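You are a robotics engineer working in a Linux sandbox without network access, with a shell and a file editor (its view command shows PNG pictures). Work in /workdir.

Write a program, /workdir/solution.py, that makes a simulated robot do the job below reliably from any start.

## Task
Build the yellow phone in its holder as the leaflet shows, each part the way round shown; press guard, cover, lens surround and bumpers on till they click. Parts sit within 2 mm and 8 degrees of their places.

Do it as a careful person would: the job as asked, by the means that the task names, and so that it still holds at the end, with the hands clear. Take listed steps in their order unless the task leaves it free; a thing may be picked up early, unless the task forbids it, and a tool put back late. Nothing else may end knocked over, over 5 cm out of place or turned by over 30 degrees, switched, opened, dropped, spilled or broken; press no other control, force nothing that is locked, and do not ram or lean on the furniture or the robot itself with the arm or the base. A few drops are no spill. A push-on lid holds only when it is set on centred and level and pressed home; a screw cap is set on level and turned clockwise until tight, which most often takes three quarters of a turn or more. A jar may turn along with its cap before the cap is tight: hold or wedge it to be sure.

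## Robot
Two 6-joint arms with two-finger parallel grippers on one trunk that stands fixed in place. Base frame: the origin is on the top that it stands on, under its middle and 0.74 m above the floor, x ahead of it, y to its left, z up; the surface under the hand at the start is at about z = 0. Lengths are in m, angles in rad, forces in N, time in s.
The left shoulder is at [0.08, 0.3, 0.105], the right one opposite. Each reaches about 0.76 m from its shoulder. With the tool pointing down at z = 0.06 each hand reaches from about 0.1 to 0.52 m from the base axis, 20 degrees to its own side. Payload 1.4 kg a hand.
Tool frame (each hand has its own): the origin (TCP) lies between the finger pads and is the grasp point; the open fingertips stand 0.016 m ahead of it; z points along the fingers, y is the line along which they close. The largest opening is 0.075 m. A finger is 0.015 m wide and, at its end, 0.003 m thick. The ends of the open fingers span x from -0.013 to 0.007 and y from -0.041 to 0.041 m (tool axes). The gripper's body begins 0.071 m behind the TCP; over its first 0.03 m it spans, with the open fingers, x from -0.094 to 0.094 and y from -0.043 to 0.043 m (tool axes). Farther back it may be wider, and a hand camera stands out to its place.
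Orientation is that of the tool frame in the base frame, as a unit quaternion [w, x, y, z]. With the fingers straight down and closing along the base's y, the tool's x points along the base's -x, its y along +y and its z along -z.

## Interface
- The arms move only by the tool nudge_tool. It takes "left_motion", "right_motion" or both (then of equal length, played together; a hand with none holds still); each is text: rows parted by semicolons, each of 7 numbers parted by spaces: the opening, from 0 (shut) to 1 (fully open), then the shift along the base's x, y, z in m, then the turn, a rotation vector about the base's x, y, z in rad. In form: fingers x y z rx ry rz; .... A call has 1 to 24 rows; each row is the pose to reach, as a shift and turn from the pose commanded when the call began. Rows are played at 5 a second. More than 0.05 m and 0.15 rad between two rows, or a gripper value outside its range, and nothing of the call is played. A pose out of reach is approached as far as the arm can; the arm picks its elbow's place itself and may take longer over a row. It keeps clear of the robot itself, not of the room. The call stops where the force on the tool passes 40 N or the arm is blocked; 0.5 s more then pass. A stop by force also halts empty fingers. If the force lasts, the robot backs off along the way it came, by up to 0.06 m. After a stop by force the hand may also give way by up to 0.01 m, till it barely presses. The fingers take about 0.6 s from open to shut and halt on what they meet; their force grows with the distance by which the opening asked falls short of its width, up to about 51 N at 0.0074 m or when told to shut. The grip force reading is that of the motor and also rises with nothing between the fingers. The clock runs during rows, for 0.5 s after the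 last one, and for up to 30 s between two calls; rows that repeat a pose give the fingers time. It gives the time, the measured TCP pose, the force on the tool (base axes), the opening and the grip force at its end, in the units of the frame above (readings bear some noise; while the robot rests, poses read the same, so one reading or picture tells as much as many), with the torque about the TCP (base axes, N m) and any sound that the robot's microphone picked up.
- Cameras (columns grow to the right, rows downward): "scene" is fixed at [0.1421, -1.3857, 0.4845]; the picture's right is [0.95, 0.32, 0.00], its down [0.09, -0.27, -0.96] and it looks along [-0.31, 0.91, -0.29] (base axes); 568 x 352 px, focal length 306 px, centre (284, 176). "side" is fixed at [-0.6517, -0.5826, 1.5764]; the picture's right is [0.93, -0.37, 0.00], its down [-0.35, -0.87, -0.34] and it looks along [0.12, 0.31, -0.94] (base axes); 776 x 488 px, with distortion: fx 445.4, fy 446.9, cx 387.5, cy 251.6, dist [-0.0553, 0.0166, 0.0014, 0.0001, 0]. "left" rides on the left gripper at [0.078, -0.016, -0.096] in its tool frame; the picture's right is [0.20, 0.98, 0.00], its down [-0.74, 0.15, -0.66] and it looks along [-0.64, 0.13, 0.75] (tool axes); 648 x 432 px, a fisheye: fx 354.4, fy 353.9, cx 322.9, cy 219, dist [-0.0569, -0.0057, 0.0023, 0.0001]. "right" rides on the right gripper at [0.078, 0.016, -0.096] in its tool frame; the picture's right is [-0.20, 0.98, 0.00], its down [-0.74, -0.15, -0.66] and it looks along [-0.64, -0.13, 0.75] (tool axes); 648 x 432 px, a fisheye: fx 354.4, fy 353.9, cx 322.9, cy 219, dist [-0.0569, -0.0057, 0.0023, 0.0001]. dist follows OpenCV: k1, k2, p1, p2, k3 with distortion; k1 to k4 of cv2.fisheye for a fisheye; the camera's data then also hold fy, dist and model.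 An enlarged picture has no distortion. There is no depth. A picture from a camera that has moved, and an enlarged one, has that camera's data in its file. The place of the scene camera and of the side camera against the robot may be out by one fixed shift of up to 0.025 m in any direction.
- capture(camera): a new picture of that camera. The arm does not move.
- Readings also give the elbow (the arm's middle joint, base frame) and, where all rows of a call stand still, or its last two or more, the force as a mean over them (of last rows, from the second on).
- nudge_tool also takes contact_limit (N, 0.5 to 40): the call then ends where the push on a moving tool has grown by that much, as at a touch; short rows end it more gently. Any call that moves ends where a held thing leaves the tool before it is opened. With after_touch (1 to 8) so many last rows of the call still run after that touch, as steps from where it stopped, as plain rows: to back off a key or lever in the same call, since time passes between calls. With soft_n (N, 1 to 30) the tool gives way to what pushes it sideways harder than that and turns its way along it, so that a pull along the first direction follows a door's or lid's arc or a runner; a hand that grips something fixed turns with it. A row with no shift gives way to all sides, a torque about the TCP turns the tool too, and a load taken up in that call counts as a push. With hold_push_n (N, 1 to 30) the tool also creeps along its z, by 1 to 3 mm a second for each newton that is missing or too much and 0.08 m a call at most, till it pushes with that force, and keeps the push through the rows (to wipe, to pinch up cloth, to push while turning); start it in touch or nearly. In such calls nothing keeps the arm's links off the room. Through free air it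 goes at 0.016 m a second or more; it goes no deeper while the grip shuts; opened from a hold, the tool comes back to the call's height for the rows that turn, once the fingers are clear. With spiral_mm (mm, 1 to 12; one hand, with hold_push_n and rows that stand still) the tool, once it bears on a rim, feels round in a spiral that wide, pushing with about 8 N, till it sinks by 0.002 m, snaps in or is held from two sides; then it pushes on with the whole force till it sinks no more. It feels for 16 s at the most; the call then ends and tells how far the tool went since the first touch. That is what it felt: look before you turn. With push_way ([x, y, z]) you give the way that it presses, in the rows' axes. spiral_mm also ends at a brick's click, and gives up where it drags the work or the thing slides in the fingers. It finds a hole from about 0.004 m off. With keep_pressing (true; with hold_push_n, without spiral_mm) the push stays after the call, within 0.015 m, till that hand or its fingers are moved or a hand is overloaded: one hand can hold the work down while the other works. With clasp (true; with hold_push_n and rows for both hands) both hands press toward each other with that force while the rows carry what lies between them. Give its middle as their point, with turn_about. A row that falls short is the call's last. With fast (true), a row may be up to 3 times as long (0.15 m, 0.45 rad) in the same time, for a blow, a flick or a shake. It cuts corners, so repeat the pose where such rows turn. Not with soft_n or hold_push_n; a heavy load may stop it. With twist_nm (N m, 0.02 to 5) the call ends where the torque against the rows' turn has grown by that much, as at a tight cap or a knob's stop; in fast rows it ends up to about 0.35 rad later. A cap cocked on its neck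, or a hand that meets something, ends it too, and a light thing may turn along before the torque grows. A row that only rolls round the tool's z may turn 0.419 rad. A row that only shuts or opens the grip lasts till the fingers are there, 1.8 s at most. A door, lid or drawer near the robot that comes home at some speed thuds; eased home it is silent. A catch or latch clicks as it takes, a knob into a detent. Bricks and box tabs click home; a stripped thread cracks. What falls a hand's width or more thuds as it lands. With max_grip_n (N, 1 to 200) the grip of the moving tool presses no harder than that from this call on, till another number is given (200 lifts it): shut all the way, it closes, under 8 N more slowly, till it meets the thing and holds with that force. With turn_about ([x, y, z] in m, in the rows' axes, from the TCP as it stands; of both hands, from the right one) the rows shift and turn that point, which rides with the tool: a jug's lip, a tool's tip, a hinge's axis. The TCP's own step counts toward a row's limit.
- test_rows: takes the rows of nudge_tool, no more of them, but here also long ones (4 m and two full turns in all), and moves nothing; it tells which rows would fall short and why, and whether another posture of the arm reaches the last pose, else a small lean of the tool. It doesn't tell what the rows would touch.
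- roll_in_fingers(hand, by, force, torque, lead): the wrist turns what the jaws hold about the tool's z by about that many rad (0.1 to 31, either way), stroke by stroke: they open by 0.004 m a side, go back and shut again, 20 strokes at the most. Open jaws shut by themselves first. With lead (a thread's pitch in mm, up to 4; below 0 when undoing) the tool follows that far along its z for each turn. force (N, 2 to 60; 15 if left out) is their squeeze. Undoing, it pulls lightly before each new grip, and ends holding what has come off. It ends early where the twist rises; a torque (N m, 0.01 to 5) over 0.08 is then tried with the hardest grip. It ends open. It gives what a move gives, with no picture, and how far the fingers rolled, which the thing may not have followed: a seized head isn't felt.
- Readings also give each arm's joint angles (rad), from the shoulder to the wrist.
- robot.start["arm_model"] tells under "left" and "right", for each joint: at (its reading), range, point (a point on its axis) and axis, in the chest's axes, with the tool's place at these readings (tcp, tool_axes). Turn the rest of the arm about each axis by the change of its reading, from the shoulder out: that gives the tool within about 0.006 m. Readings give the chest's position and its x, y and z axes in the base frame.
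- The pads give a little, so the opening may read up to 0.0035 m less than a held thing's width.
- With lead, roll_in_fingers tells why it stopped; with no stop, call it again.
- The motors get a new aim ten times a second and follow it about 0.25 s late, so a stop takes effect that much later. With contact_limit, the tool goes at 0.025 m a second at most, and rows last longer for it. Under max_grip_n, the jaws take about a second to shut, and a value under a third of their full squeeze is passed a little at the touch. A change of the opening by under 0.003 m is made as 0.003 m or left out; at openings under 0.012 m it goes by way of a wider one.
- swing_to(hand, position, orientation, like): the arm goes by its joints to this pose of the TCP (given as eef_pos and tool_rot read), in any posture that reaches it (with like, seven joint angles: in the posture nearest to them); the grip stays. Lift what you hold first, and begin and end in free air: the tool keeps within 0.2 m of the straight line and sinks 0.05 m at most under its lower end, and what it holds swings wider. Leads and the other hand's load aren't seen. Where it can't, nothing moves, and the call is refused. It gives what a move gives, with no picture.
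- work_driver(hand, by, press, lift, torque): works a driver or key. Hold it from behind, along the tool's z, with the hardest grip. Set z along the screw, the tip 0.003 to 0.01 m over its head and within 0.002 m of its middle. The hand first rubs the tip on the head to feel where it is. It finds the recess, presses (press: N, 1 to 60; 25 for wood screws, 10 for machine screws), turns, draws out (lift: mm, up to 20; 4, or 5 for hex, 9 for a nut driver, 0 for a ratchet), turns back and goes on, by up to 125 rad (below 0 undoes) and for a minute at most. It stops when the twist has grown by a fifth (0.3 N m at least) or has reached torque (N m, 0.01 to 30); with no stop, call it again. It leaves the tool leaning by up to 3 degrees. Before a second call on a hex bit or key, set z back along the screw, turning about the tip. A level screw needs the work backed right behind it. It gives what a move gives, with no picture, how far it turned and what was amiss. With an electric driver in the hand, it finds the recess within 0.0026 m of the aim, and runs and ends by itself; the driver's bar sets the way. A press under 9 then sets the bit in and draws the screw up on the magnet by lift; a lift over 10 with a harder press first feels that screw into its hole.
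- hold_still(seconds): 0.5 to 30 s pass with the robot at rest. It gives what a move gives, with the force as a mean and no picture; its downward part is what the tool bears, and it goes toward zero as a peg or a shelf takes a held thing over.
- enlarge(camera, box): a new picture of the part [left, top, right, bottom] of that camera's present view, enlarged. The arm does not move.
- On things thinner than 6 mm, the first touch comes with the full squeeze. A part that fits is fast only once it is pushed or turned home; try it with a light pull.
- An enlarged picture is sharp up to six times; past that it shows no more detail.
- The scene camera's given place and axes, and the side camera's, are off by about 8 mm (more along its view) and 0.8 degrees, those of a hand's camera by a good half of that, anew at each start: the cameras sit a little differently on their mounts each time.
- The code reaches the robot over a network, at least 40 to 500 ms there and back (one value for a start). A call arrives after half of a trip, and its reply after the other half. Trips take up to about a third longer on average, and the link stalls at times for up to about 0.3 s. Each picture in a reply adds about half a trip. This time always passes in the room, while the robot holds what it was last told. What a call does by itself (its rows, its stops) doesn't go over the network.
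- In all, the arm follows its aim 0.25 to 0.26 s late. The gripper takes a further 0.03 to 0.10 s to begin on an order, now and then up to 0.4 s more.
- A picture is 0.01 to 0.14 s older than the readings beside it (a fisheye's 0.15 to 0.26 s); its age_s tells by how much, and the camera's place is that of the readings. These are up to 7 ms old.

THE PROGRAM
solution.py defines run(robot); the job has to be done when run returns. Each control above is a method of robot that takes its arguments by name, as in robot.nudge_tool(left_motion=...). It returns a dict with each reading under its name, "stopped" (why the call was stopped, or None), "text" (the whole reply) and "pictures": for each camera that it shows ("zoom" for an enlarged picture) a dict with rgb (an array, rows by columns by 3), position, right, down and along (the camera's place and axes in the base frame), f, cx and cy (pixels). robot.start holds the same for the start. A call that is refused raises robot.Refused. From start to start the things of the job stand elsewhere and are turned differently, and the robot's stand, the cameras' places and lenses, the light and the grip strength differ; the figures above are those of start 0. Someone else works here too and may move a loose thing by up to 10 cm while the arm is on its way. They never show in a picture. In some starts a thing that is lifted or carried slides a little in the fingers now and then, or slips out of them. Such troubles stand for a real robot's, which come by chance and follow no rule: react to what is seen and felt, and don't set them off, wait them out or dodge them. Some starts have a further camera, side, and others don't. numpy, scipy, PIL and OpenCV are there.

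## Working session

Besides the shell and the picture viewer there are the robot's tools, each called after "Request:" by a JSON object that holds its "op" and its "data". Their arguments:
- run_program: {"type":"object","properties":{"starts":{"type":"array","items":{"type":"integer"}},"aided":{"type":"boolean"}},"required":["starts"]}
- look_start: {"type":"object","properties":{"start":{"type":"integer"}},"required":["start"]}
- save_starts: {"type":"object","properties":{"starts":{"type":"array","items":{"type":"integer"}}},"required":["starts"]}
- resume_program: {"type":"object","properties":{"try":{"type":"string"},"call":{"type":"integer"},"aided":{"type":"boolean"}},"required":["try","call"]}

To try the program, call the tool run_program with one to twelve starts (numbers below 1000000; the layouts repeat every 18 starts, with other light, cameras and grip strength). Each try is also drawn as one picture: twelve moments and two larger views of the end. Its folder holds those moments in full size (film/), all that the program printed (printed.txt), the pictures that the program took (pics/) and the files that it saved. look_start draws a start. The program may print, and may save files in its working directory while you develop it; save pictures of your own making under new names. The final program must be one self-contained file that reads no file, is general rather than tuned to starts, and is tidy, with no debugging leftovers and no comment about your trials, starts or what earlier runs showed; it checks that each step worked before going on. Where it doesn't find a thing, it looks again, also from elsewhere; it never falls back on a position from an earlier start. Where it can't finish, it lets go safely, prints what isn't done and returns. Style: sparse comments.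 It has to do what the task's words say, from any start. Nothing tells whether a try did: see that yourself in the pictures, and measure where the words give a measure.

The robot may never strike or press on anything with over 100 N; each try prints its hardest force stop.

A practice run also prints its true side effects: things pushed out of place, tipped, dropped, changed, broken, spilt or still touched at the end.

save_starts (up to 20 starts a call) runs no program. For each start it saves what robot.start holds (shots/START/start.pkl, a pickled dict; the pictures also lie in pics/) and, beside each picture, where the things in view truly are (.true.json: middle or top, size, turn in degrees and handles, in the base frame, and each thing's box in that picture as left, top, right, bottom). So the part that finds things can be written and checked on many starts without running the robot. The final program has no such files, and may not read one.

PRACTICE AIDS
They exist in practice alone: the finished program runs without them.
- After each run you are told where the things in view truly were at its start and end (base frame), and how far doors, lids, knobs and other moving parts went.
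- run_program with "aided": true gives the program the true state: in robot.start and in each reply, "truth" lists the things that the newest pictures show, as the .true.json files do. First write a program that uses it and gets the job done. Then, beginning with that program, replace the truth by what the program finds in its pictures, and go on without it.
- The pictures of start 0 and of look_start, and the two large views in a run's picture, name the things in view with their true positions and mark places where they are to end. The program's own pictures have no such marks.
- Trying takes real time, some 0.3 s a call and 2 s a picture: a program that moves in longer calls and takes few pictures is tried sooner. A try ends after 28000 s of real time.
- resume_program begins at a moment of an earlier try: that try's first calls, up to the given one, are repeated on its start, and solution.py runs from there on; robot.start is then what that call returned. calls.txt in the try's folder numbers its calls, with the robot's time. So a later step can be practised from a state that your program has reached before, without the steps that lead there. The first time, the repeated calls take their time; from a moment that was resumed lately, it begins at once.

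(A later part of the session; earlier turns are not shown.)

```bash
cd /workdir; python3 dev/p.py 033 | grep -E '##|BROKEN|!!|THUD|JAMM|P4|P6|END|STRAY|SHOVE|fingers' | cut -c1-420
```

```text
## 033_start108
 fingers 0.97 fingers 0.89
1790 cover r f c4.5 t16/16 w59 g g h-0.8 BROKEN !!slipped ssssssssssssssssssssssssssssssssssssssssssssssssssssssssssssssssssssssssssssssssssssssssssssssssssssssssssssssssssssssssssssssssssssssssssssssssssssssssssssssssssssssssssssssssssssssssssssssssssssssssssssssssssssssssssssssssssssssssssssssssssssssssssssssssssssssssssssssssssssssssss 4006 END real 2566 s, cpu 234 s, 364 MB
## 033_start109
 fingers 0.94 fingers 0.94
1248 guard l f c2.9 t8/8 w28 g h-0.9 SLIDE1.5/0 m0.9 m0.8 m0.2 m0.7 down8.8/4.6/0.5 m0.7 down8.8/4.7/-0.1 m0.8 down8.8/4.5/-0.1 m0.6 down8.8/4.5/-0.2 m0.5 down8.8/4.6/-0.6 d3.7 L(0.1 0.2 1.3 t0 y-0) STRAY SNAP P0:0.0
1954 bumper l f c1.2 t0/0 w10 g BROKEN h-2.1 m1.4 m0.4 down5.9/3.6/0.3 m0.5 down5.9/3.6/0.2 m0.7 down5.9/3.7/0.0 m1.2 down5.9/3.8/0.5 m0.6 down5.9/3.8/-0.3 d3.0 L(0.5 0.1 1.0 t1 y0) SNAP P0:0.0
2110 bumper r f c1.3 t0/0 w10 g BROKEN h-2.9 m0.7 m0.5 m0.3 down5.9/2.8/0.8 m0.3 down5.9/2.8/0.2 d0.0 L(0.5 0.3 1.3 t0 y0) SNAP P0:0.0 sssssssssssssssssssssssss BROKEN(R) BROKEN(R) BROKEN(R) BROKEN(R) BROKEN(R) BROKEN(R) BROKEN(R) BROKEN(R) BROKEN(R) BROKEN(R) BROKEN(R) BROKEN(R) SHOVE BROKEN(R) BROKEN(R) BROKEN(R) BROKEN(R) BROKEN(R) BROKEN(R) BROKEN(R) BROKEN(R) BROKEN(R) BROKEN(R) BROKEN(R) BROKEN(R) BROKEN(R) BRO
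## 033_start112
 fingers 0.89 fingers 0.87
1503 batter r f c4.6 t8/8 w55 g g g g h-0.8 m4.0 m0.6 m0.9 m1.0 BROKEN m3.3 down12.4/4.7/2.7 BROKEN !!slipped L(0.4 1.1 -0.1 t1 y-0) P0:0.3
1874 surrou r f c1.5 t16/15 w34 g h-1.2 SLIDE2.0/9 m0.9 BROKEN 1955 END real 1465 s, cpu 126 s, 358 MB
## 033_start115
 fingers 0.85 fingers 0.95 BROKEN(R) BROKEN(R) BROKEN(R) BROKEN(R) BROKEN(R) BROKEN(R) BROKEN(R) BROKEN(R) BROKEN(R) BROKEN(R) BROKEN(R) BROKEN(R) BROKEN(R) BROKEN(R) BROKEN(R) BROKEN(R) BROKEN(R) BROKEN(R) BROKEN(R) BROKEN(R) BROKEN(R) BROKEN(R) BROKEN(R) BROKEN(R) BROKEN(R) BROKEN(R) BROKEN(R) BROKEN(R) BROKEN(R) BROKEN(R) BROKEN(R) BROKEN(R) BROKEN(R) BROKEN(R) BROKEN(R) BROKEN(R) BROKEN(R) BROKEN(R) BROKEN(R) BRO
402 logic l f c4.1 t0/0 w25 BROKEN(R) BROKEN(R) BROKEN(R) BROKEN(R) !!the right hand did not get to [-189. -496.  150.] BROKEN(R) BROKEN(R) BROKEN(R) BROKEN(R) BROKEN(R) BROKEN(R) BROKEN(R) BROKEN(R) BROKEN(R) BROKEN(R) BROKEN(R) BROKEN(R) BROKEN(R) BROKEN(R) BROKEN(R) BROKEN(R) BROKEN(R) BROKEN(R) BROKEN(R) BROKEN(R) BROKEN(R) BROKEN(R) BROKEN(R) BROKEN(R) BROKEN(R) BROKEN(R) BROKEN(R) BROKEN(R) BROKEN(R) BROKEN(R) 
492 logic l f c4.1 t0/0 w25 BROKEN(R) BROKEN(R) BROKEN(R) BROKEN(R) !!the right hand did not get to [-189. -496.  150.] BROKEN(R) BROKEN(R) BROKEN(R) BROKEN(R) BROKEN(R) BROKEN(R) BROKEN(R) BROKEN(R) BROKEN(R) BROKEN(R) BROKEN(R) BROKEN(R) BROKEN(R) BROKEN(R) BROKEN(R) BROKEN(R) BROKEN(R) BROKEN(R) BROKEN(R) BROKEN(R) BROKEN(R) BROKEN(R) BROKEN(R) BROKEN(R) BROKEN(R) BROKEN(R) BROKEN(R) BROKEN(R) BROKEN(R) BROKEN(R) 
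581 logic l f c4.1 t0/0 w25 BROKEN(R) BROKEN(R) BROKEN(R) BROKEN(R) !!the right hand did not get to [-189. -496.  150.] BROKEN(R) BROKEN(R) BROKEN(R) BROKEN(R) BROKEN(R) BROKEN(R) BROKEN(R) BROKEN(R) BROKEN(R) BROKEN(R) BROKEN(R) BROKEN(R) BROKEN(R) BROKEN(R) BROKEN(R) BROKEN(R) BROKEN(R) BROKEN(R) BROKEN(R) BROKEN(R) BROKEN(R) BROKEN(R) BROKEN(R) BROKEN(R) BROKEN(R) BROKEN(R) BROKEN(R) BROKEN(R) BROKEN(R) BROKEN(R) 
670 logic l f c4.1 t0/0 w25 BROKEN(R) BROKEN(R) BROKEN(R) BROKEN(R) !!the right hand did not get to [-189. -496.  150.] BROKEN(R) BROKEN(R) BROKEN(R) BROKEN(R) BROKEN(R) BROKEN(R) BROKEN(R) BROKEN(R) BROKEN(R) BROKEN(R) BROKEN(R) BROKEN(R) BROKEN(R) BROKEN(R) BROKEN(R) BROKEN(R) BROKEN(R) BROKEN(R) BROKEN(R) BROKEN(R) BROKEN(R) BROKEN(R) BROKEN(R) BROKEN(R) BROKEN(R) BROKEN(R) BROKEN(R) BROKEN(R) BROKEN(R) BROKEN(R) 
759 logic l f c4.1 t0/0 w25 BROKEN(R) BROKEN(R) BROKEN(R) BROKEN(R) !!the right hand did not get to [-189. -496.  150.] BROKEN(R) BROKEN(R) BROKEN(R) BROKEN(R) BROKEN(R) BROKEN(R) BROKEN(R) BROKEN(R) BROKEN(R) BROKEN(R) BROKEN(R) BROKEN(R) BROKEN(R) BROKEN(R) BROKEN(R) BROKEN(R) BROKEN(R) BROKEN(R) BROKEN(R) BROKEN(R) BROKEN(R) BROKEN(R) BROKEN(R) BROKEN(R) BROKEN(R) BROKEN(R) BROKEN(R) BROKEN(R) BROKEN(R) BROKEN(R) 
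847 logic l f c4.1 t0/0 w25 BROKEN(R) BROKEN(R) BROKEN(R) BROKEN(R) !!the right hand did not get to [-189. -496.  150.] BROKEN(R) BROKEN(R) BROKEN(R) BROKEN(R) BROKEN(R) BROKEN(R) BROKEN(R) BROKEN(R) BROKEN(R) BROKEN(R) BROKEN(R) BROKEN(R) BROKEN(R) BROKEN(R) BROKEN(R) BROKEN(R) BROKEN(R) BROKEN(R) BROKEN(R) BROKEN(R) BROKEN(R) BROKEN(R) BROKEN(R) BROKEN(R) BROKEN(R) BROKEN(R) BROKEN(R) BROKEN(R) BROKEN(R) BROKEN(R) 
937 logic l f c4.1 t0/0 w25 BROKEN(R) BROKEN(R) BROKEN(R) BROKEN(R) !!the right hand did not get to [-189. -496.  150.] BROKEN(R) BROKEN(R) BROKEN(R) BROKEN(R) BROKEN(R) BROKEN(R) BROKEN(R) BROKEN(R) BROKEN(R) BROKEN(R) BROKEN(R) BROKEN(R) BROKEN(R) BROKEN(R) BROKEN(R) BROKEN(R) BROKEN(R) BROKEN(R) BROKEN(R) BROKEN(R) BROKEN(R) BROKEN(R) BROKEN(R) BROKEN(R) BROKEN(R) BROKEN(R) BROKEN(R) BROKEN(R) BROKEN(R) BROKEN(R) 
1026 logic l f c4.1 t0/0 w25 BROKEN(R) BROKEN(R) BROKEN(R) BROKEN(R) !!the right hand did not get to [-189. -496.  150.] BROKEN(R) BROKEN(R) BROKEN(R) BROKEN(R) BROKEN(R) BROKEN(R) BROKEN(R) BROKEN(R) BROKEN(R) BROKEN(R) BROKEN(R) BROKEN(R) BROKEN(R) BROKEN(R) BROKEN(R) BROKEN(R) BROKEN(R) BROKEN(R) BROKEN(R) BROKEN(R) BROKEN(R) BROKEN(R) BROKEN(R) BROKEN(R) BROKEN(R) BROKEN(R) BROKEN(R) BROKEN(R) BROKEN(R) BROKEN(R)
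1115 logic l f c4.1 t0/0 w25 BROKEN(R) BROKEN(R) BROKEN(R) BROKEN(R) !!the right hand did not get to [-189. -496.  150.] BROKEN(R) BROKEN(R) BROKEN(R) BROKEN(R) BROKEN(R) BROKEN(R) BROKEN(R) BROKEN(R) BROKEN(R) BROKEN(R) BROKEN(R) BROKEN(R) BROKEN(R) BROKEN(R) BROKEN(R) BROKEN(R) BROKEN(R) BROKEN(R) BROKEN(R) BROKEN(R) BROKEN(R) BROKEN(R) BROKEN(R) BROKEN(R) BROKEN(R) BROKEN(R) BROKEN(R) BROKEN(R) BROKEN(R) BROKEN(R)
1204 logic l f c4.1 t0/0 w25 BROKEN(R) BROKEN(R) BROKEN(R) BROKEN(R) !!the right hand did not get to [-189. -496.  150.] BROKEN(R) BROKEN(R) BROKEN(R) BROKEN(R) BROKEN(R) BROKEN(R) BROKEN(R) BROKEN(R) BROKEN(R) BROKEN(R) BROKEN(R) BROKEN(R) BROKEN(R) BROKEN(R) BROKEN(R) BROKEN(R) BROKEN(R) BROKEN(R) BROKEN(R) BROKEN(R) BROKEN(R) BROKEN(R) BROKEN(R) BROKEN(R) BROKEN(R) BROKEN(R) BROKEN(R) BROKEN(R) BROKEN(R) BROKEN(R)
1293 logic l f c4.1 t0/0 w25 BROKEN(R) BROKEN(R) BROKEN(R) BROKEN(R) !!the right hand did not get to [-189. -496.  150.] BROKEN(R) BROKEN(R) BROKEN(R) BROKEN(R) BROKEN(R) BROKEN(R) BROKEN(R) BROKEN(R) BROKEN(R) BROKEN(R) BROKEN(R) BROKEN(R) BROKEN(R) BROKEN(R) BROKEN(R) BROKEN(R) BROKEN(R) BROKEN(R) BROKEN(R) BROKEN(R) BROKEN(R) BROKEN(R) BROKEN(R) BROKEN(R) BROKEN(R) BROKEN(R) BROKEN(R) BROKEN(R) BROKEN(R) BROKEN(R)
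1382 logic l f c4.1 t0/0 w25 BROKEN(R) BROKEN(R) BROKEN(R) BROKEN(R) !!the right hand did not get to [-189. -496.  150.] BROKEN(R) BROKEN(R) BROKEN(R) BROKEN(R) BROKEN(R) BROKEN(R) BROKEN(R) BROKEN(R) BROKEN(R) BROKEN(R) BROKEN(R) BROKEN(R) BROKEN(R) BROKEN(R) BROKEN(R) BROKEN(R) BROKEN(R) BROKEN(R) BROKEN(R) BROKEN(R) BROKEN(R) BROKEN(R) BROKEN(R) BROKEN(R) BROKEN(R) BROKEN(R) BROKEN(R) BROKEN(R) BROKEN(R) BROKEN(R)
1471 logic l f c4.1 t0/0 w25 BROKEN(R) BROKEN(R) BROKEN(R) BROKEN(R) !!the right hand did not get to [-189. -496.  150.] BROKEN(R) BROKEN(R) BROKEN(R) BROKEN(R) BROKEN(R) BROKEN(R) BROKEN(R) BROKEN(R) BROKEN(R) BROKEN(R) BROKEN(R) BROKEN(R) BROKEN(R) BROKEN(R) BROKEN(R) BROKEN(R) BROKEN(R) BROKEN(R) BROKEN(R) BROKEN(R) BROKEN(R) BROKEN(R) BROKEN(R) BROKEN(R) BROKEN(R) BROKEN(R) BROKEN(R) BROKEN(R) BROKEN(R) BROKEN(R)
1561 logic l f c4.1 t0/0 w25 BROKEN(R) BROKEN(R) BROKEN(R) BROKEN(R) !!the right hand did not get to [-189. -496.  150.] BROKEN(R) BROKEN(R) BROKEN(R) BROKEN(R) BROKEN(R) BROKEN(R) BROKEN(R) BROKEN(R) BROKEN(R) BROKEN(R) BROKEN(R) BROKEN(R) BROKEN(R) BROKEN(R) BROKEN(R) BROKEN(R) BROKEN(R) BROKEN(R) BROKEN(R) BROKEN(R) BROKEN(R) BROKEN(R) BROKEN(R) BROKEN(R) BROKEN(R) BROKEN(R) BROKEN(R) BROKEN(R) BROKEN(R) BROKEN(R)
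1650 logic l f c4.1 t0/0 w25 BROKEN(R) BROKEN(R) BROKEN(R) BROKEN(R) !!the right hand did not get to [-189. -496.  150.] BROKEN(R) BROKEN(R) BROKEN(R) BROKEN(R) BROKEN(R) BROKEN(R) BROKEN(R) BROKEN(R) BROKEN(R) BROKEN(R) BROKEN(R) BROKEN(R) BROKEN(R) BROKEN(R) BROKEN(R) BROKEN(R) BROKEN(R) BROKEN(R) BROKEN(R) BROKEN(R) BROKEN(R) BROKEN(R) BROKEN(R) BROKEN(R) BROKEN(R) BROKEN(R) BROKEN(R) BROKEN(R) BROKEN(R) BROKEN(R)
1739 logic l f c4.1 t0/0 w25 BROKEN(R) BROKEN(R) BROKEN(R) BROKEN(R) !!the right hand did not get to [-189. -496.  150.] BROKEN(R) BROKEN(R) BROKEN(R) BROKEN(R) 1751 END real 1022 s, cpu 104 s, 362 MB
## 033_start116
 fingers 0.82 fingers 0.91
651 selfie l f c4.3 t0/0 w10 g h-0.9 SLIDE1.7/2 m2.8 m0.6 m0.3 BROKEN !!slipped L(-0.6 0.3 -0.1 t1 y0) P0:-0.3
859 loudsp l f c4.3 t0/0 w21 g g h-0.7 BROKEN !!slipped
1895 bumper l f c1.2 t0/0 w10 g BROKEN h-2.6 m1.8 m0.3 down4.5/2.8/0.5 d0.0 L(-0.4 0.1 1.5 t1 y0) SNAP P0:0.0
1996 bumper r f c1.6 t0/0 w10 g g h-4.2 m0.9 m0.6 down4.5/2.8/1.3 m0.5 down4.5/2.8/0.3 m0.2 down4.5/2.8/0.3 d0.0 L(-0.5 -0.0 1.1 t0 y-0) SNAP P0:0.0 2144 END real 1677 s, cpu 135 s, 286 MB
## 033_start118
 fingers 0.94 fingers 0.74
1040 loudsp r f c4.2 t0/0 w16 g h-0.8 m1.7 m0.2 m0.6 down10.5/5.5/0.0 BROKEN !!slipped ssssssssssssssssssssssssssssssssssssssssssssssssssssssssssssssssssssssssssssssssssssssssssssssssssssssssssssssssssssssssssssssssssssssssssssssssssssssssssssssssssssssssssssssssssssssssssssssssssssssssssssssssssssssssssssssssssssssssssssssssssssssssssssssssssssssssss 2730 END real 1840 s, cpu 197 s, 379 MB
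## 033_start121
 fingers 0.91 fingers 0.95
2085 bumper r r c7.5 t34/44 w10 BROKEN(R) BROKEN(R) !!the right hand did not get to [-159. -156.   23.]
2103 bumper l r c7.0 t30/47 w10 BROKEN(R) BROKEN(R) !!the left hand did not get to [-159. -156.    4.]
2144 bumper r r c7.1 t39/38 w10 BROKEN(R) BROKEN(R) BROKEN(R) BROKEN(R) !!the right hand did not get to [-158. -155.   42.]
2161 bumper l r c7.5 t39/38 w10 g !!the bumper is not as it was
2214 bumper l r c7.8 t45/32 w10 BROKEN(R) !!the left hand did not get to [-158. -155.   24.]
2242 bumper l r c12.0 t45/34 w10 !!the bumper is not as it was
2320 bumper l r c5.7 t30/47 w10 !!the bumper is not as it was
2350 bumper r f c1.5 t0/0 w10 g g BROKEN h-2.2 m0.4 m0.1 m0.4 down5.9/2.8/0.2 m0.6 down5.9/2.8/0.0 m0.6 down5.9/2.8/0.1 m0.1 down5.9/2.8/0.2 d0.0 L(-0.6 0.4 1.0 t0 y-0) SNAP P0:0.0
2518 bumper r f c1.2 t0/0 w10 g BROKEN h-2.9 m2.3 m0.3 down4.5/2.8/0.0 d0.0 L(-0.3 0.1 1.6 t1 y0) SNAP P0:0.0 ssss
2677 bumper r f c1.2 t0/0 w10 g h-1.9 m1.5 m0.5 down4.5/2.8/0.5 m0.1 down4.5/2.8/-1.2 d0.0 L(0.1 0.1 1.5 t0 y0) SNAP P0:0.0 2773 END real 2294 s, cpu 202 s, 355 MB
## 033_start125
 fingers 0.90 fingers 0.98
656 selfie l f c4.5 t0/0 w10 g g h-0.8 BROKEN !!slipped
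710 selfie l f c4.8 t0/0 w10 g h-1.1 BROKEN !!slipped
1014 loudsp r f c5.6 t8/8 w16 g h-0.5 m3.4 m1.2 down10.5/7.5/-1.5 m0.7 down10.5/7.5/-1.4 m0.7 down10.5/7.5/-0.3 m0.6 down10.5/7.5/-0.1 m0.8 down10.5/7.6/1.2 m0.4 down10.5/7.5/-1.7 d6.7 L(0.6 -0.4 0.2 t2 y0) P0:-0.8 ssssssssssssssssssssssssssssssssssssssssssssssssssssssssssssssssssssssssssssssssssssssssssssssssssssssssssssssssssssssss BROKEN(R) BROKEN(R) BROKEN(R) BROKEN(R) BROKEN(R) BROKEN(R) BROKEN(R) BROKEN(R) BROK
## 033_start128
 fingers 0.96 fingers 0.79
2504 bumper r f c1.2 t0/0 w10 g BROKEN h-2.7 m1.0 m0.6 down4.5/2.8/-1.3 m0.5 down4.5/2.8/-0.1 m0.4 down4.5/2.8/-1.1 d0.0 L(-0.1 -0.2 1.3 t1 y-0) SNAP P0:0.0 2637 END real 2084 s, cpu 153 s, 369 MB
## 033_start135
 fingers 0.94 fingers 0.96
1432 batter r f c1.8 t0/0 w60 g h-0.8 BROKEN !!slipped
1876 bumper l r c6.9 t30/47 w10 !!the bumper is not as it was
2158 bumper r f c1.3 t0/0 w10 !!the bumper is not as it was
2189 bumper r f c1.4 t0/1 w10 g BROKEN h-2.8 SLIDE0.3/3 m1.9 m1.1 m0.7 m0.4 m0.3 down5.9/2.8/1.4 m0.6 m0.7 down5.9/2.8/0.1 m0.2 down5.9/2.8/-0.4 d0.0 L(-0.1 0.6 1.2 t0 y-0) SNAP P0:0.0
2359 bumper r f c1.2 t0/0 w10 g h-2.8 m0.5 m0.8 m0.1 m0.7 down5.9/2.8/1.3 m0.5 m0.8 down5.9/2.8/-0.2 m1.2 down5.9/2.8/0.6 m0.6 down5.9/2.8/-0.8 m2.0 down5.9/2.8/1.1 m0.3 down5.9/2.8/-0.2 d0.0 L(-0.5 0.6 0.9 t0 y-1) SNAP P0:0.0 SHOVE
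2633 bumper r f c6.5 t30/30 w10 BROKEN(R) BROKEN(R) BROKEN(R) !!the right hand did not get to [-217. -231.    4.] SHOVE
2715 bumper r f c2.3 t8/8 w10 BROKEN(R) BROKEN(R) BROKEN(R) !!the right hand did not get to [-191. -258.    2.]
2908 bumper r f c1.2 t0/0 w10 g h-2.8 m0.4 m0.2 down4.5/2.8/-0.0 d0.0 L(0.2 0.5 1.3 t1 y0) SNAP P0:0.0 2967 END real 2281 s, cpu 241 s, 371 MB
```

```bash
cd /workdir && wc -l src/* && ls runs | tail -15 && cat build.sh
```

```text
   113 src/a_geometry.py
   142 src/b_shapes.py
   117 src/c_view.py
   102 src/d_rig.py
   318 src/e_arm.py
    78 src/f_locate.py
    80 src/g_parts.py
   138 src/h_bench.py
   333 src/i_sight.py
   247 src/j_plan.py
   477 src/k_work.py
  2145 total
028_start9
029_start16
029_start27
029_start28
029_start9
033_start108
033_start109
033_start112
033_start115
033_start116
033_start118
033_start121
033_start125
033_start128
033_start135
#!/bin/bash
# ./build.sh                -> final solution.py (lines tagged #DBG removed)
# ./build.sh dev/common.py  -> solution.py with tracing
cd /workdir; cat src/*.py | grep -v '#DBG' > lib.py
if [ $# -eq 0 ]; then cp lib.py solution.py; else cat src/*.py "$@" > solution.py; fi
python3 -m py_compile solution.py && wc -l solution.py
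```

```bash
cd /workdir && cat src/k_work.py
```

```text
class Job:
    """Both arms and what they know of the bench."""

    def __init__(self, robot):
        self.bench = Bench()
        self.arms = [Arm(robot, side, self.bench.fixed) for side in ('left', 'right')]
        self.refuted = []

    @property
    def clicked(self):
        return any(arm.clicked for arm in self.arms)

    def go(self, arm, T, grip=None):
        """Rises, crosses over and comes down to T, with the other arm out of the way."""
        for other in self.arms:
            if other is not arm:
                park(other)
        step = gap(T, arm.tool)
        if norm(step[:2]) > 6 or norm(step[3:]) > 0.1:
            if arm.tool[2, 3] < CRUISE - 3:
                arm.rise(CRUISE - arm.tool[2, 3])
            arm.travel(shifted(T, max(CRUISE - T[2, 3], 0) * Z), grip, rest=0)
        if not arm.line(T, grip, pace=10, rest=1):
            arm.bar(T)

    def nearest(self, point):
        return sorted(self.arms, key=lambda arm: norm(point - arm.shoulder) + 60 * arm.parked)

    def face(self, point, height, rolls, arms=None):
        """Brings a hand to look at a point; gives its arm, or None."""
        for arm in arms or self.nearest(point):
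            for T in facing(arm, point, height, rolls):
                try:
                    self.go(arm, T, OPEN)
                    return arm
                except Trouble:
                    continue
        return None

    def look(self, arm, point, radius, rough, *without):
        """An enlarged view round a point. What it shows of the phone or the mat corrects the hand's pose."""
        view = arm.look(point, radius)
        others = self.bench.solids(point, 2 * radius, *without)
        if arm.load:
            others += placed(arm.load.part.kind.shape.solids, arm.tool @ arm.load.hold)
        covered = any(part.seated and part.kind is COVER for part in self.bench.parts)
        doubt, reaches = ([3, 3, 2.5] + [0.5 * DEG] * 3, (7, 4, 2, 1, 0.5)) if rough else (
            [1, 1, 1] + [0.2 * DEG] * 3, (2, 1, 0.5))
        trust = (1, 0, 0) if OUTER.covers(point[None])[0] and radius < 100 else (1, 0.3, 0.6)
        fit = arm.fit_rig(view, doubt, reaches, trust, covered, others)
        trace('  rig %.2f' % fit.support, fit.count, gap(fit.T, arm.tool)[:3], gap(fit.T, arm.tool)[3:] / DEG, 'sd', np.sqrt(np.diag(fit.covariance))[:3])  #DBG
        arm.height_known = fit.count > 30 and fit.support > 0.4 and fit.covariance[2, 2] < 0.25
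        if fit.count > 30 and fit.support > 0.4:
            if rough and fit.count > 80 and len(arm.sightings) < 30:
                arm.note_sighting(fit)
            arm.local = gap(fit.T, arm.true_pose(arm.q, arm.errors))
        view.T = arm.camera
        return view

    def adopt(self, found):
        """Takes the best finds for the parts that are not yet known."""
        for part in by_worth(found):
            if self.bench.lacks(part.kind) and not any(overlap(part, other) for other in self.bench.parts) and not any(
                    other.kind is part.kind and overlap(part, other) for other in self.refuted):
                self.bench.add(part)
                trace('  adopt', describe(part))  #DBG

    def survey(self):
        """Finds the phone with both hands, then the leaflet and the parts."""
        for arm in self.arms:
            park(arm)
        views = []
        for arm, other in zip(self.arms, self.arms[::-1]):
            park(other)
            settle_in(arm)
            for point in tiles(arm):
                if not any(norm(point - seen) < 1 for _, seen, _ in views) and self.face(point, 150, (0, 1.3, -1.3), [arm]):
                    views.append((arm, point, self.look(arm, point, 110, True)))
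                    log('tile', arm, views[-1][2], P=point)  #DBG
        foot = find_leaflet([view for _, _, view in views])
        trace('leaflet', foot is not None and foot[:2, 3])  #DBG
        if foot is not None:
            self.bench.add_leaflet(foot)
        for thorough in (False, True):
            kinds = [kind for kind in KINDS if self.bench.lacks(kind)]
            self.adopt([part for arm, point, view in views if kinds
                        for part in sift(Sight(view, arm, self.bench), kinds, point, (340, 340), thorough)
                        if thorough or part.sure])

    def search(self, kind, near):
        """Looks for a part, first near a point and then ever farther from it."""
        found = []
        points = np.unique(tiles(self.arms[0]) + tiles(self.arms[1]), axis=0) + np.array([30, 50, 0]) * (len(self.refuted) % 3 - 1)
        for point in [np.r_[near[:2], MAT_TOP]] + sorted(points, key=lambda point: norm(point - near)):
            rolls = np.roll((0, 1.3, -1.3), len(self.refuted))
            if arm := self.face(point, 150, rolls):
                sight = Sight(self.look(arm, point, 110, True), arm, self.bench)
                found += [part for part in sift(sight, [kind], point, (340, 340), True)
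                          if not any(other.kind is kind and overlap(part, other) for other in self.refuted)]
                log('search', arm, sight.view, P=point, parts=found[-3:])  #DBG
                if any(part.sure for part in found):
                    break
        self.adopt(by_worth(found)[:1] if any(part.sure for part in found) else found)
        if not found:
            self.refuted.clear()

    def inspect(self, part):
        """Has a close look at a part, from more sides if in doubt. Gives it as it truly lies, or None."""
        kind, point = part.kind, part.middle
        self.bench.parts.remove(part)
        rivals = [other for other in KINDS if 0.6 < other.radius / kind.radius < 1.6 and (
            self.bench.lacks(other) or any(known.kind is other and not known.sure for known in self.bench.parts))]
        sights, guesses, best = [], [], None
        for rolls in ((0, 0.7, -0.7), (1.3, 1.8, 0.7), (-1.3, -1.8, -0.7)):
            if arm := self.face(point, 55, rolls):
                sights.append(Sight(self.look(arm, point, max(60, kind.radius + 20), True), arm, self.bench))
                guesses += sights[-1].examine(rivals, part)[:6]
                best = next(iter(by_worth(agreed(sights, guesses) if sights[1:] else guesses)), None)
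                trace('  inspect', describe(best))  #DBG
                log('inspect', arm, sights[-1].view, parts=[best])  #DBG
                if not best or best.worth < 0 or plain(best, sights):
                    break
        if best and best.kind is BUMPER:
            sight = max(sights, key=lambda sight: abs(sight.facing(best)))
            if sight.closed_end_shows(best) != (sight.facing(best) > 0):
                best.T = sights[-1].laid(BUMPER, BUMPER.twins(best.T)[0]).T
        if best and best.support > 0.4 and best.share > min(0, 0.7 - best.support):
            if not self.bench.lacks(best.kind):
                self.bench.parts.remove(min((known for known in self.bench.parts if known.kind is best.kind and not known.seated),
                                            key=lambda known: known.worth))
            self.bench.add(best)
            if best.kind is kind:
                return best
        self.refuted.append(part)
        return None

    def feel_ground(self, arm, T):
        """Learns the hand's height by touching what lies under the open fingers at T."""
        relief, tips = self.bench.relief(), hand_points(arm.opening - 0.6, arm.opening, 0)
        for depth in range(5, 14, 4):
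            arm.line(shifted(T, (relief.lift(T, tips) - depth) * Z), pace=2, rest=1)
            if arm.read[2, 3] - arm.aim[2, 3] > 3:
                trace('  ground', relief.lift(arm.tool, tips))  #DBG
                arm.local[2] += np.clip(relief.lift(arm.tool, tips), -4, 4)
                return

    def track(self, arm, move, rough):
        """Finds the part anew from the hand that is about to take it."""
        part = move.part
        sight = Sight(self.look(arm, part.middle, max(60, part.kind.radius + 15), rough, part), arm, self.bench, [part])
        shift, spin = (3, 4) if rough else (1.5, 2)
        doubt = doubt_in(pose(), (shift, shift, 0.05), (0.1, 0.1, spin)) if part.flat else doubt_in(
            pose(), (shift, shift, 0.5), [spin] * 3)
        seen = sight.follow(part, 2 * shift, doubt)
        trace('  track', describe(seen), gap(seen.T, part.T)[:3], gap(seen.T, part.T)[3:] / DEG)  #DBG
        log('track', arm, sight.view, parts=[seen])  #DBG
        if seen.support < 0.35 or seen.share < -0.55 or seen.T[:3, 2] @ part.T[:3, 2] < 0.7:
            raise Trouble(f'the {part.kind.name} is not as it was')
        part.T = seen.T
        return part.T @ inv(move.hold)

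    def pick(self, move):
        arm, part = move.arm, move.part
        tool = part.T @ inv(move.hold)
        up = unit(Z - tool[:3, 1] * tool[2, 1])
        self.go(arm, shifted(tool, 18 * up), move.opening)
        tool, between = self.track(arm, move, True), False
        for _ in range(5):
            if not between:
                arm.line(shifted(tool, (part.kind.size[2] + 5) * up), pace=4)
                arm.settle(shifted(tool, (part.kind.size[2] + 5) * up), 1)
                tool = self.track(arm, move, False)
                if not arm.line(tool, pace=3):
                    arm.bar(tool)
                if part.flat and not arm.height_known and part.bottom < 1:
                    self.feel_ground(arm, tool)
            between = arm.settle(tool, 0.6, 0.35, min(2 + (move.opening - move.width) / 4, 4))
            tool = self.track(arm, move, False)
            miss = gap(tool, arm.tool)[:3] @ tool[:3, :3]
            trace('  miss', miss)  #DBG
            if (abs(miss) < (1.2, 1, 0.6 if part.kind.chunky else 0.45)).all():
                break
        # Rubber is met gently, lest it shoot out of the fingers.
        grip, force = (7, 5) if part.kind is BUMPER else (0, 18)
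        arm.fingers(grip, max_grip_n=force)
        arm.fingers(0)
        trace('  held', arm.opening, move.width)  #DBG
        if not -(4.5 if part.kind is BUMPER else 2.2) < arm.opening - move.width < 1.2:
            arm.barred.append(tool)
            raise Trouble(f'the fingers did not get hold of the {part.kind.name}')
        # The pads have centred the part and squared it to themselves.
        hold = inv(arm.tool) @ part.T
        way = hold[:3, :3] @ move.hold[1, :3]
        hold = shifted(hold, spin=np.cross(way, Y) * (Z + X if part.kind.symmetry else X))
        move.hold = shifted(hold, -apply(hold, part.kind.body.z[1] / 2 * Z)[1] * Y)
        arm.load = move
        self.bench.parts.remove(part)
        arm.rise(8, pace=4)

    def shove(self, part, planner):
        """Pushes a part along the ground with one finger."""
        arm = min(self.arms, key=lambda arm: norm(part.middle - arm.shoulder))
        park(arm)
        for (start, end), opening in planner.shoves(arm, part)[:100]:
            inward = unit((arm.shoulder - start[:3, 3]) * (1, 1, 0))
            above = shifted(start, CRUISE * Z)
            if arm.allows(shifted(np.array([shifted(above, -70 * inward), above, start, end]), 3 * inward), opening):
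                break
        else:
            raise Trouble(f'no way to take the {part.kind.name}')
        trace('===== shove', arm.side, start[:3, 3], end[:3, 3], start[:3, 2], opening)  #DBG
        move = Move(arm, part, inv(start) @ part.T, 0, opening, None, 0)
        self.go(arm, shifted(start, 20 * Z), opening)
        off = gap(self.track(arm, move, True), start)[:3] * (1, 1, 0)
        arm.settle(shifted(start, off + (part.kind.size[2] + 5) * Z), 1)
        self.feel_ground(arm, shifted(start, off))
        arm.line(shifted(start, off + 0.5 * Z), pace=3, rest=1)
        arm.line(shifted(end, off + 0.5 * Z), pace=4, rest=1)
        part.T = shifted(part.T, end[:3, 3] - start[:3, 3])
        arm.line(shifted(arm.tool, 3 * unit(start[:3, 3] - end[:3, 3])), pace=4)
        arm.rise(15, pace=5)

    def in_hand(self, arm, move, view, prior, rough):
        """The hold as the view shows it."""
        part, tool = Part(move.part.kind, arm.tool @ move.hold), arm.tool
        sight = Sight(view, arm, self.bench)
        if rough:
            seen = sight.follow(part, 4, doubt_in(tool, (1.5, 0.3, 1.5), (0.5, 6, 0.7)), tool[:3, 1])
            slide = gap(seen.T, part.T)
            if norm(slide[:3]) > 1.2 or norm(slide[3:]) > 3 * DEG:
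                prior = inv(tool) @ seen.T
            trace('  slide', describe(seen), slide[:3], slide[3:] / DEG)  #DBG
            part = seen
        seen = sight.judge(part.kind, part.T, doubt_in(tool, (0.4, 0.25, 0.25), (0.3, 0.6, 0.6)), (1, 0.6, 0.4), tool @ prior)
        move.hold = inv(tool) @ seen.T
        trace('  in hand', describe(seen), gap(move.hold, prior)[:3], gap(move.hold, prior)[3:] / DEG)  #DBG
        log('in hand', arm, view, parts=[seen])  #DBG
        return prior

    def let_go(self, arm):
        """Opens just enough. Fingers that jam on something would lift it, so they try again higher up."""
        move, opening = arm.load, min(arm.load.width + 2.6, OPEN)
        for _ in range(4):
            move.part.T, arm.load = arm.tool @ move.hold, None
            arm.fingers(opening, max_grip_n=200)
            arm.fingers(opening)
            if arm.opening > opening - 0.8:
                break
            trace('  JAMMED', arm.opening, opening)  #DBG
            arm.fingers(0)
            arm.rise(2, pace=1)
        self.bench.parts.append(move.part)
        arm.rise(14, pace=3)

    def stage(self, move):
        """Sets the held part down on the mat."""
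        arm, relief = move.arm, self.bench.relief()
        self.go(arm, shifted(move.goal @ inv(move.hold), 10 * Z))
        view = self.look(arm, arm.tool[:3, 3], 65, True)
        self.in_hand(arm, move, view, move.hold, True)
        goal = move.goal if tilt_of(move.goal @ inv(move.hold)) > 139 * DEG else arm.tool @ move.hold
        tool = goal @ inv(move.hold)
        points = np.vstack([move.outline, hand_points(move.width, move.width + 3, 0)])
        tool = shifted(tool, relief.lift(tool, points) * Z)
        arm.settle(shifted(tool, 2 * Z), 1)
        arm.line(shifted(tool, -1.2 * Z), pace=1, rest=1)
        self.let_go(arm)

    def line_up(self, move, prior, height, rough=False):
        """Looks at the held part and gives its miss from the pose at that height over its goal."""
        arm, goal = move.arm, move.goal
        view = self.look(arm, goal[:3, 3] + 5 * Z, view_radius(move.part.kind, goal), rough)
        prior[:] = self.in_hand(arm, move, view, prior, rough)
        miss = gap(shifted(goal, height * Z), arm.tool @ move.hold)
        trace('  miss', miss[:3], miss[3:] / DEG)  #DBG
        return norm(miss[:2]) + abs(miss[5]) * move.part.kind.radius / 2, -miss[2]

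    def insert(self, move):
        """Lines the held part up over its place, and lowers it in or lets it drop the last bit."""
        arm, kind, relief, prior = move.arm, move.part.kind, self.bench.relief(), move.hold.copy()

        def at(height):
            return shifted(move.goal @ inv(move.hold), height * Z)

        high = max(kind.mouth, move.clear(relief)) + 2.5
        self.go(arm, at(high + 3))
        self.line_up(move, prior, high + 3, True)
        caught = True
        for k in range(7):
            low = max(kind.mouth, move.drop(relief)) + 0.8
            if caught and high > low + 3:
                for _ in range(3):
                    arm.settle(at(high), 0.5)
                    if self.line_up(move, prior, high)[0] < 0.6:
                        break
                arm.line(at(low), pace=2)
            arm.settle(at(low), 0.35, 0.45)
            aside, above = self.line_up(move, prior, low)
            caught = above > 1.3
            trace('  down %.1f/%.1f/%.1f' % (high, low, above))  #DBG
            if aside < 0.36 + 0.07 * k and above < 0.7 + 0.1 * k:
                break
        drop = move.drop(relief)
        trace('  drop', drop, 'mouth', kind.mouth)  #DBG
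        if drop < kind.mouth - 0.5:
            arm.circle(at(drop - 1.5), np.r_[0, 1, 2, 2.5, np.linspace(3, 0, 12)], 0.15)
            if drop > 0.5:
                arm.circle(at(drop + 0.3), np.linspace(2, 0, 8))
        self.let_go(arm)

    def touch(self, arm, top, height):
        """Comes down lightly on something; if the hand strays on the way, again with that made up for."""
        aim = top
        for k in range(3):
            if k:
                trace('  STRAY', gap(arm.tool, top)[:2])  #DBG
                aim = shifted(aim, 0.8 * gap(top, arm.tool)[:3] * (1, 1, 0))
                arm.rise(height + 4, pace=4)
            arm.settle(shifted(aim, height * Z), 0.7)
            arm.line(shifted(aim, -5 * Z), pace=2, rest=1)
            if norm(gap(top, arm.tool)[:2]) < 2.2:
                break

    def push(self, arm, top, most):
        """Presses ever harder, keeping the hand from tipping, till it clicks."""
        lean = np.zeros(3)
        for depth in range(13, 100, 7):
            if self.clicked or arm.force[2] > most or not arm.line(shifted(top, -depth * Z, lean), pace=3, rest=1):
                break
            lean += gap(top, arm.tool)[3:]
        arm.line(shifted(top, -4 * Z), pace=8, rest=1)

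    def seat(self, part):
        """Presses a part home, rubbing it about if it sits too high, and checks that it is in."""
        kind, goal = part.kind, nearest_place(part)
        point, radius = goal[:3, 3] + 3 * Z, view_radius(part.kind, goal)
        part.T = goal
        options = [(*pressing_pose(arm, part, self.bench.relief(), self.bench.relief(part)), arm) for arm in self.arms]
        _, top, opening, arm = min(options, key=lambda option: option[0])
        if top is None:
            raise Trouble(f'no way to press the {kind.name}')
        if arm.parked:
            self.go(arm, shifted(top, 20 * Z), OPEN)
        for rub in (0, 4, 6):
            sight = Sight(self.look(arm, point, radius, not arm.local.any(), part), arm, self.bench, [part])
            seen = sight.follow(Part(kind, shifted(goal, kind.clicks * Z)), 3, doubt_in(goal, (1.5, 1.5, 0.7), (4, 4, 4)))
            off = gap(seen.T, goal)
            trace('  left', describe(seen), off[:3], off[3:] / DEG)  #DBG
            log('left', arm, sight.view, parts=[seen])  #DBG
            if seen.support < 0.3 or not lies_at(seen, goal):
                break
            self.go(arm, shifted(top, 9 * Z), opening)
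            self.look(arm, point, radius, True)
            if rub:
                self.touch(arm, shifted(top, off[:3] * (1, 1, 0)), 5 + kind.clicks)
                arm.circle(shifted(top, -3 * Z), np.r_[0, 1, 2, 3, [rub] * 6, np.linspace(rub, 0, 12)], 0)
                arm.rise(8, pace=4)
            self.touch(arm, top, 3 + kind.clicks)
            if kind.clicks:
                self.push(arm, top, kind.push)
                part.seated = self.clicked
                trace('  pressed', rub, '0', self.clicked, arm.side)  #DBG
            else:
                self.look(arm, point, radius, False)
                heights = heights_over(part, arm.tool)
                part.seated = heights.min() < 1.1 and heights.max() > -1.1 and off[2] < 2 and norm(off[3:5]) < 5.5 * DEG
                trace('  pressed', rub, 'high %.2f %.2f' % (heights.min(), heights.max()), gap(arm.tool, top)[:2])  #DBG
            arm.rise(16, pace=5)
            if part.seated:
                return
            arm.fingers(OPEN)
            if not kind.clicks and heights.max() < -1.4:
                self.bench.parts.remove(part)
                self.refuted.append(part)
                raise Trouble(f'the {kind.name} is not where it seemed to be')
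        part.T = seen.T if seen.support > 0.3 else goal
        raise Trouble(f'the {kind.name} did not go home')

    def free_hands(self):
        """Sets down what a hand still holds, and lifts it clear."""
        for arm in self.arms:
            if arm.load:
                part = arm.load.part
                spot = min(free_spots([arm], part.kind, self.bench.relief()), key=lambda spot: norm(spot - arm.tool[:3, 3]))
                arm.load.goal = pose(spot + 5 * Z, (arm.tool @ arm.load.hold)[:3, :3])
                self.stage(arm.load)
            elif not arm.parked and arm.tool[2, 3] < CRUISE - 3:
                arm.fingers(max(arm.grip, min(arm.opening + 4, OPEN)) if arm.opening > 3 else arm.grip, max_grip_n=200)
                arm.rise(CRUISE - arm.tool[2, 3], pace=6)

    def install(self, kind, place):
        near, coaxed = place[:3, 3], False
        for arm in self.arms:
            arm.clicked, arm.barred = False, []
        for _ in range(16):
            try:
                self.free_hands()
                loose = [part for part in self.bench.parts if part.kind is kind and not part.seated]
                if not loose:
                    self.search(kind, near)
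                    continue
                part = min(loose, key=lambda part: norm(part.middle - place[:3, 3]))
                near = part.middle
                if not (part := self.inspect(part)):
                    continue
                planner = Planner(self.arms, self.bench, part, place)
                move = planner.plan(part)
                if lies_at(part, place) and not (move and coaxed):
                    coaxed = True
                    return self.seat(part)
                if not move:
                    for arm in self.arms:
                        arm.barred.clear()
                    self.shove(part, planner)
                    continue
                trace('=====', kind.name, move.arm.side, 'final' if move.final else 'relay', 'cost %.1f' % move.cost, 'hold', move.hold[:3, 3], 'tilts', 180 - tilt_of(part.T @ inv(move.hold)) / DEG, 180 - tilt_of(move.goal @ inv(move.hold)) / DEG, move.width, move.opening, move.goal[:3, 3])  #DBG
                self.pick(move)
                self.arms[0].clicked = self.arms[1].clicked = coaxed = False
                if not move.final:
                    self.stage(move)
                    continue
                self.insert(move)
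                coaxed = True
                return self.seat(part)
            except Slipped as trouble:
                print(f'{kind.name}: it slipped out of the fingers')
                trace('!!! slipped')  #DBG
                fallen = trouble.args[0]
                fallen.T = shifted(fallen.T, self.bench.relief().lift(fallen.T, kind.hull) * Z)
                self.bench.parts.append(fallen)
            except Trouble as trouble:
                print(f'{kind.name}: {trouble}')
                trace('!!!', trouble)  #DBG
        raise Trouble(f'the {kind.name} is not in its place')


def nearest_place(part):
    """Of the poses that are right for a part, the one nearest to its own."""
    places = [T for place in part.kind.places for T in part.kind.alike(place)]
    return min(places, key=lambda T: norm(gap(T, part.T) * (1, 1, 1, 10, 10, 10)))


def lies_at(part, place):
    """Whether a part is so near its place that a finger can coax it in."""
    offs = gap(part.kind.alike(place), part.T)
    return norm(offs[0, :2]) < 5 and norm(offs[:, 3:]).min() < 25 * DEG


def heights_over(part, tool):
    """How far the shut fingers stand over a part, were they a little off to this side or that."""
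    relief = Relief()
    relief.add(part)
    return -relief.lift(shifted(tool, 0.7 * np.array([X, Y, -X, -Y])), hand_points(-0.6, 0, 0))


def view_radius(kind, goal):
    """Wide enough to show the part and the nearer end of the phone."""
    return max(45, kind.radius + 15, 92 - abs(goal[1, 3]))


def run(robot):
    job = Job(robot)
    steps = [(kind, place) for kind in KINDS for place in kind.places]
    try:
        job.survey()
        while steps:
            job.install(*steps[0])
            steps.pop(0)
    except (Trouble, robot.Refused) as trouble:
        print(f'Gave up: {trouble}. Not built in:', ', '.join(kind.name for kind, _ in steps))
    for step in (job.free_hands, *(partial(park, arm) for arm in job.arms)):
        try:
            step()
        except (Trouble, robot.Refused) as trouble:
            print(trouble)
```

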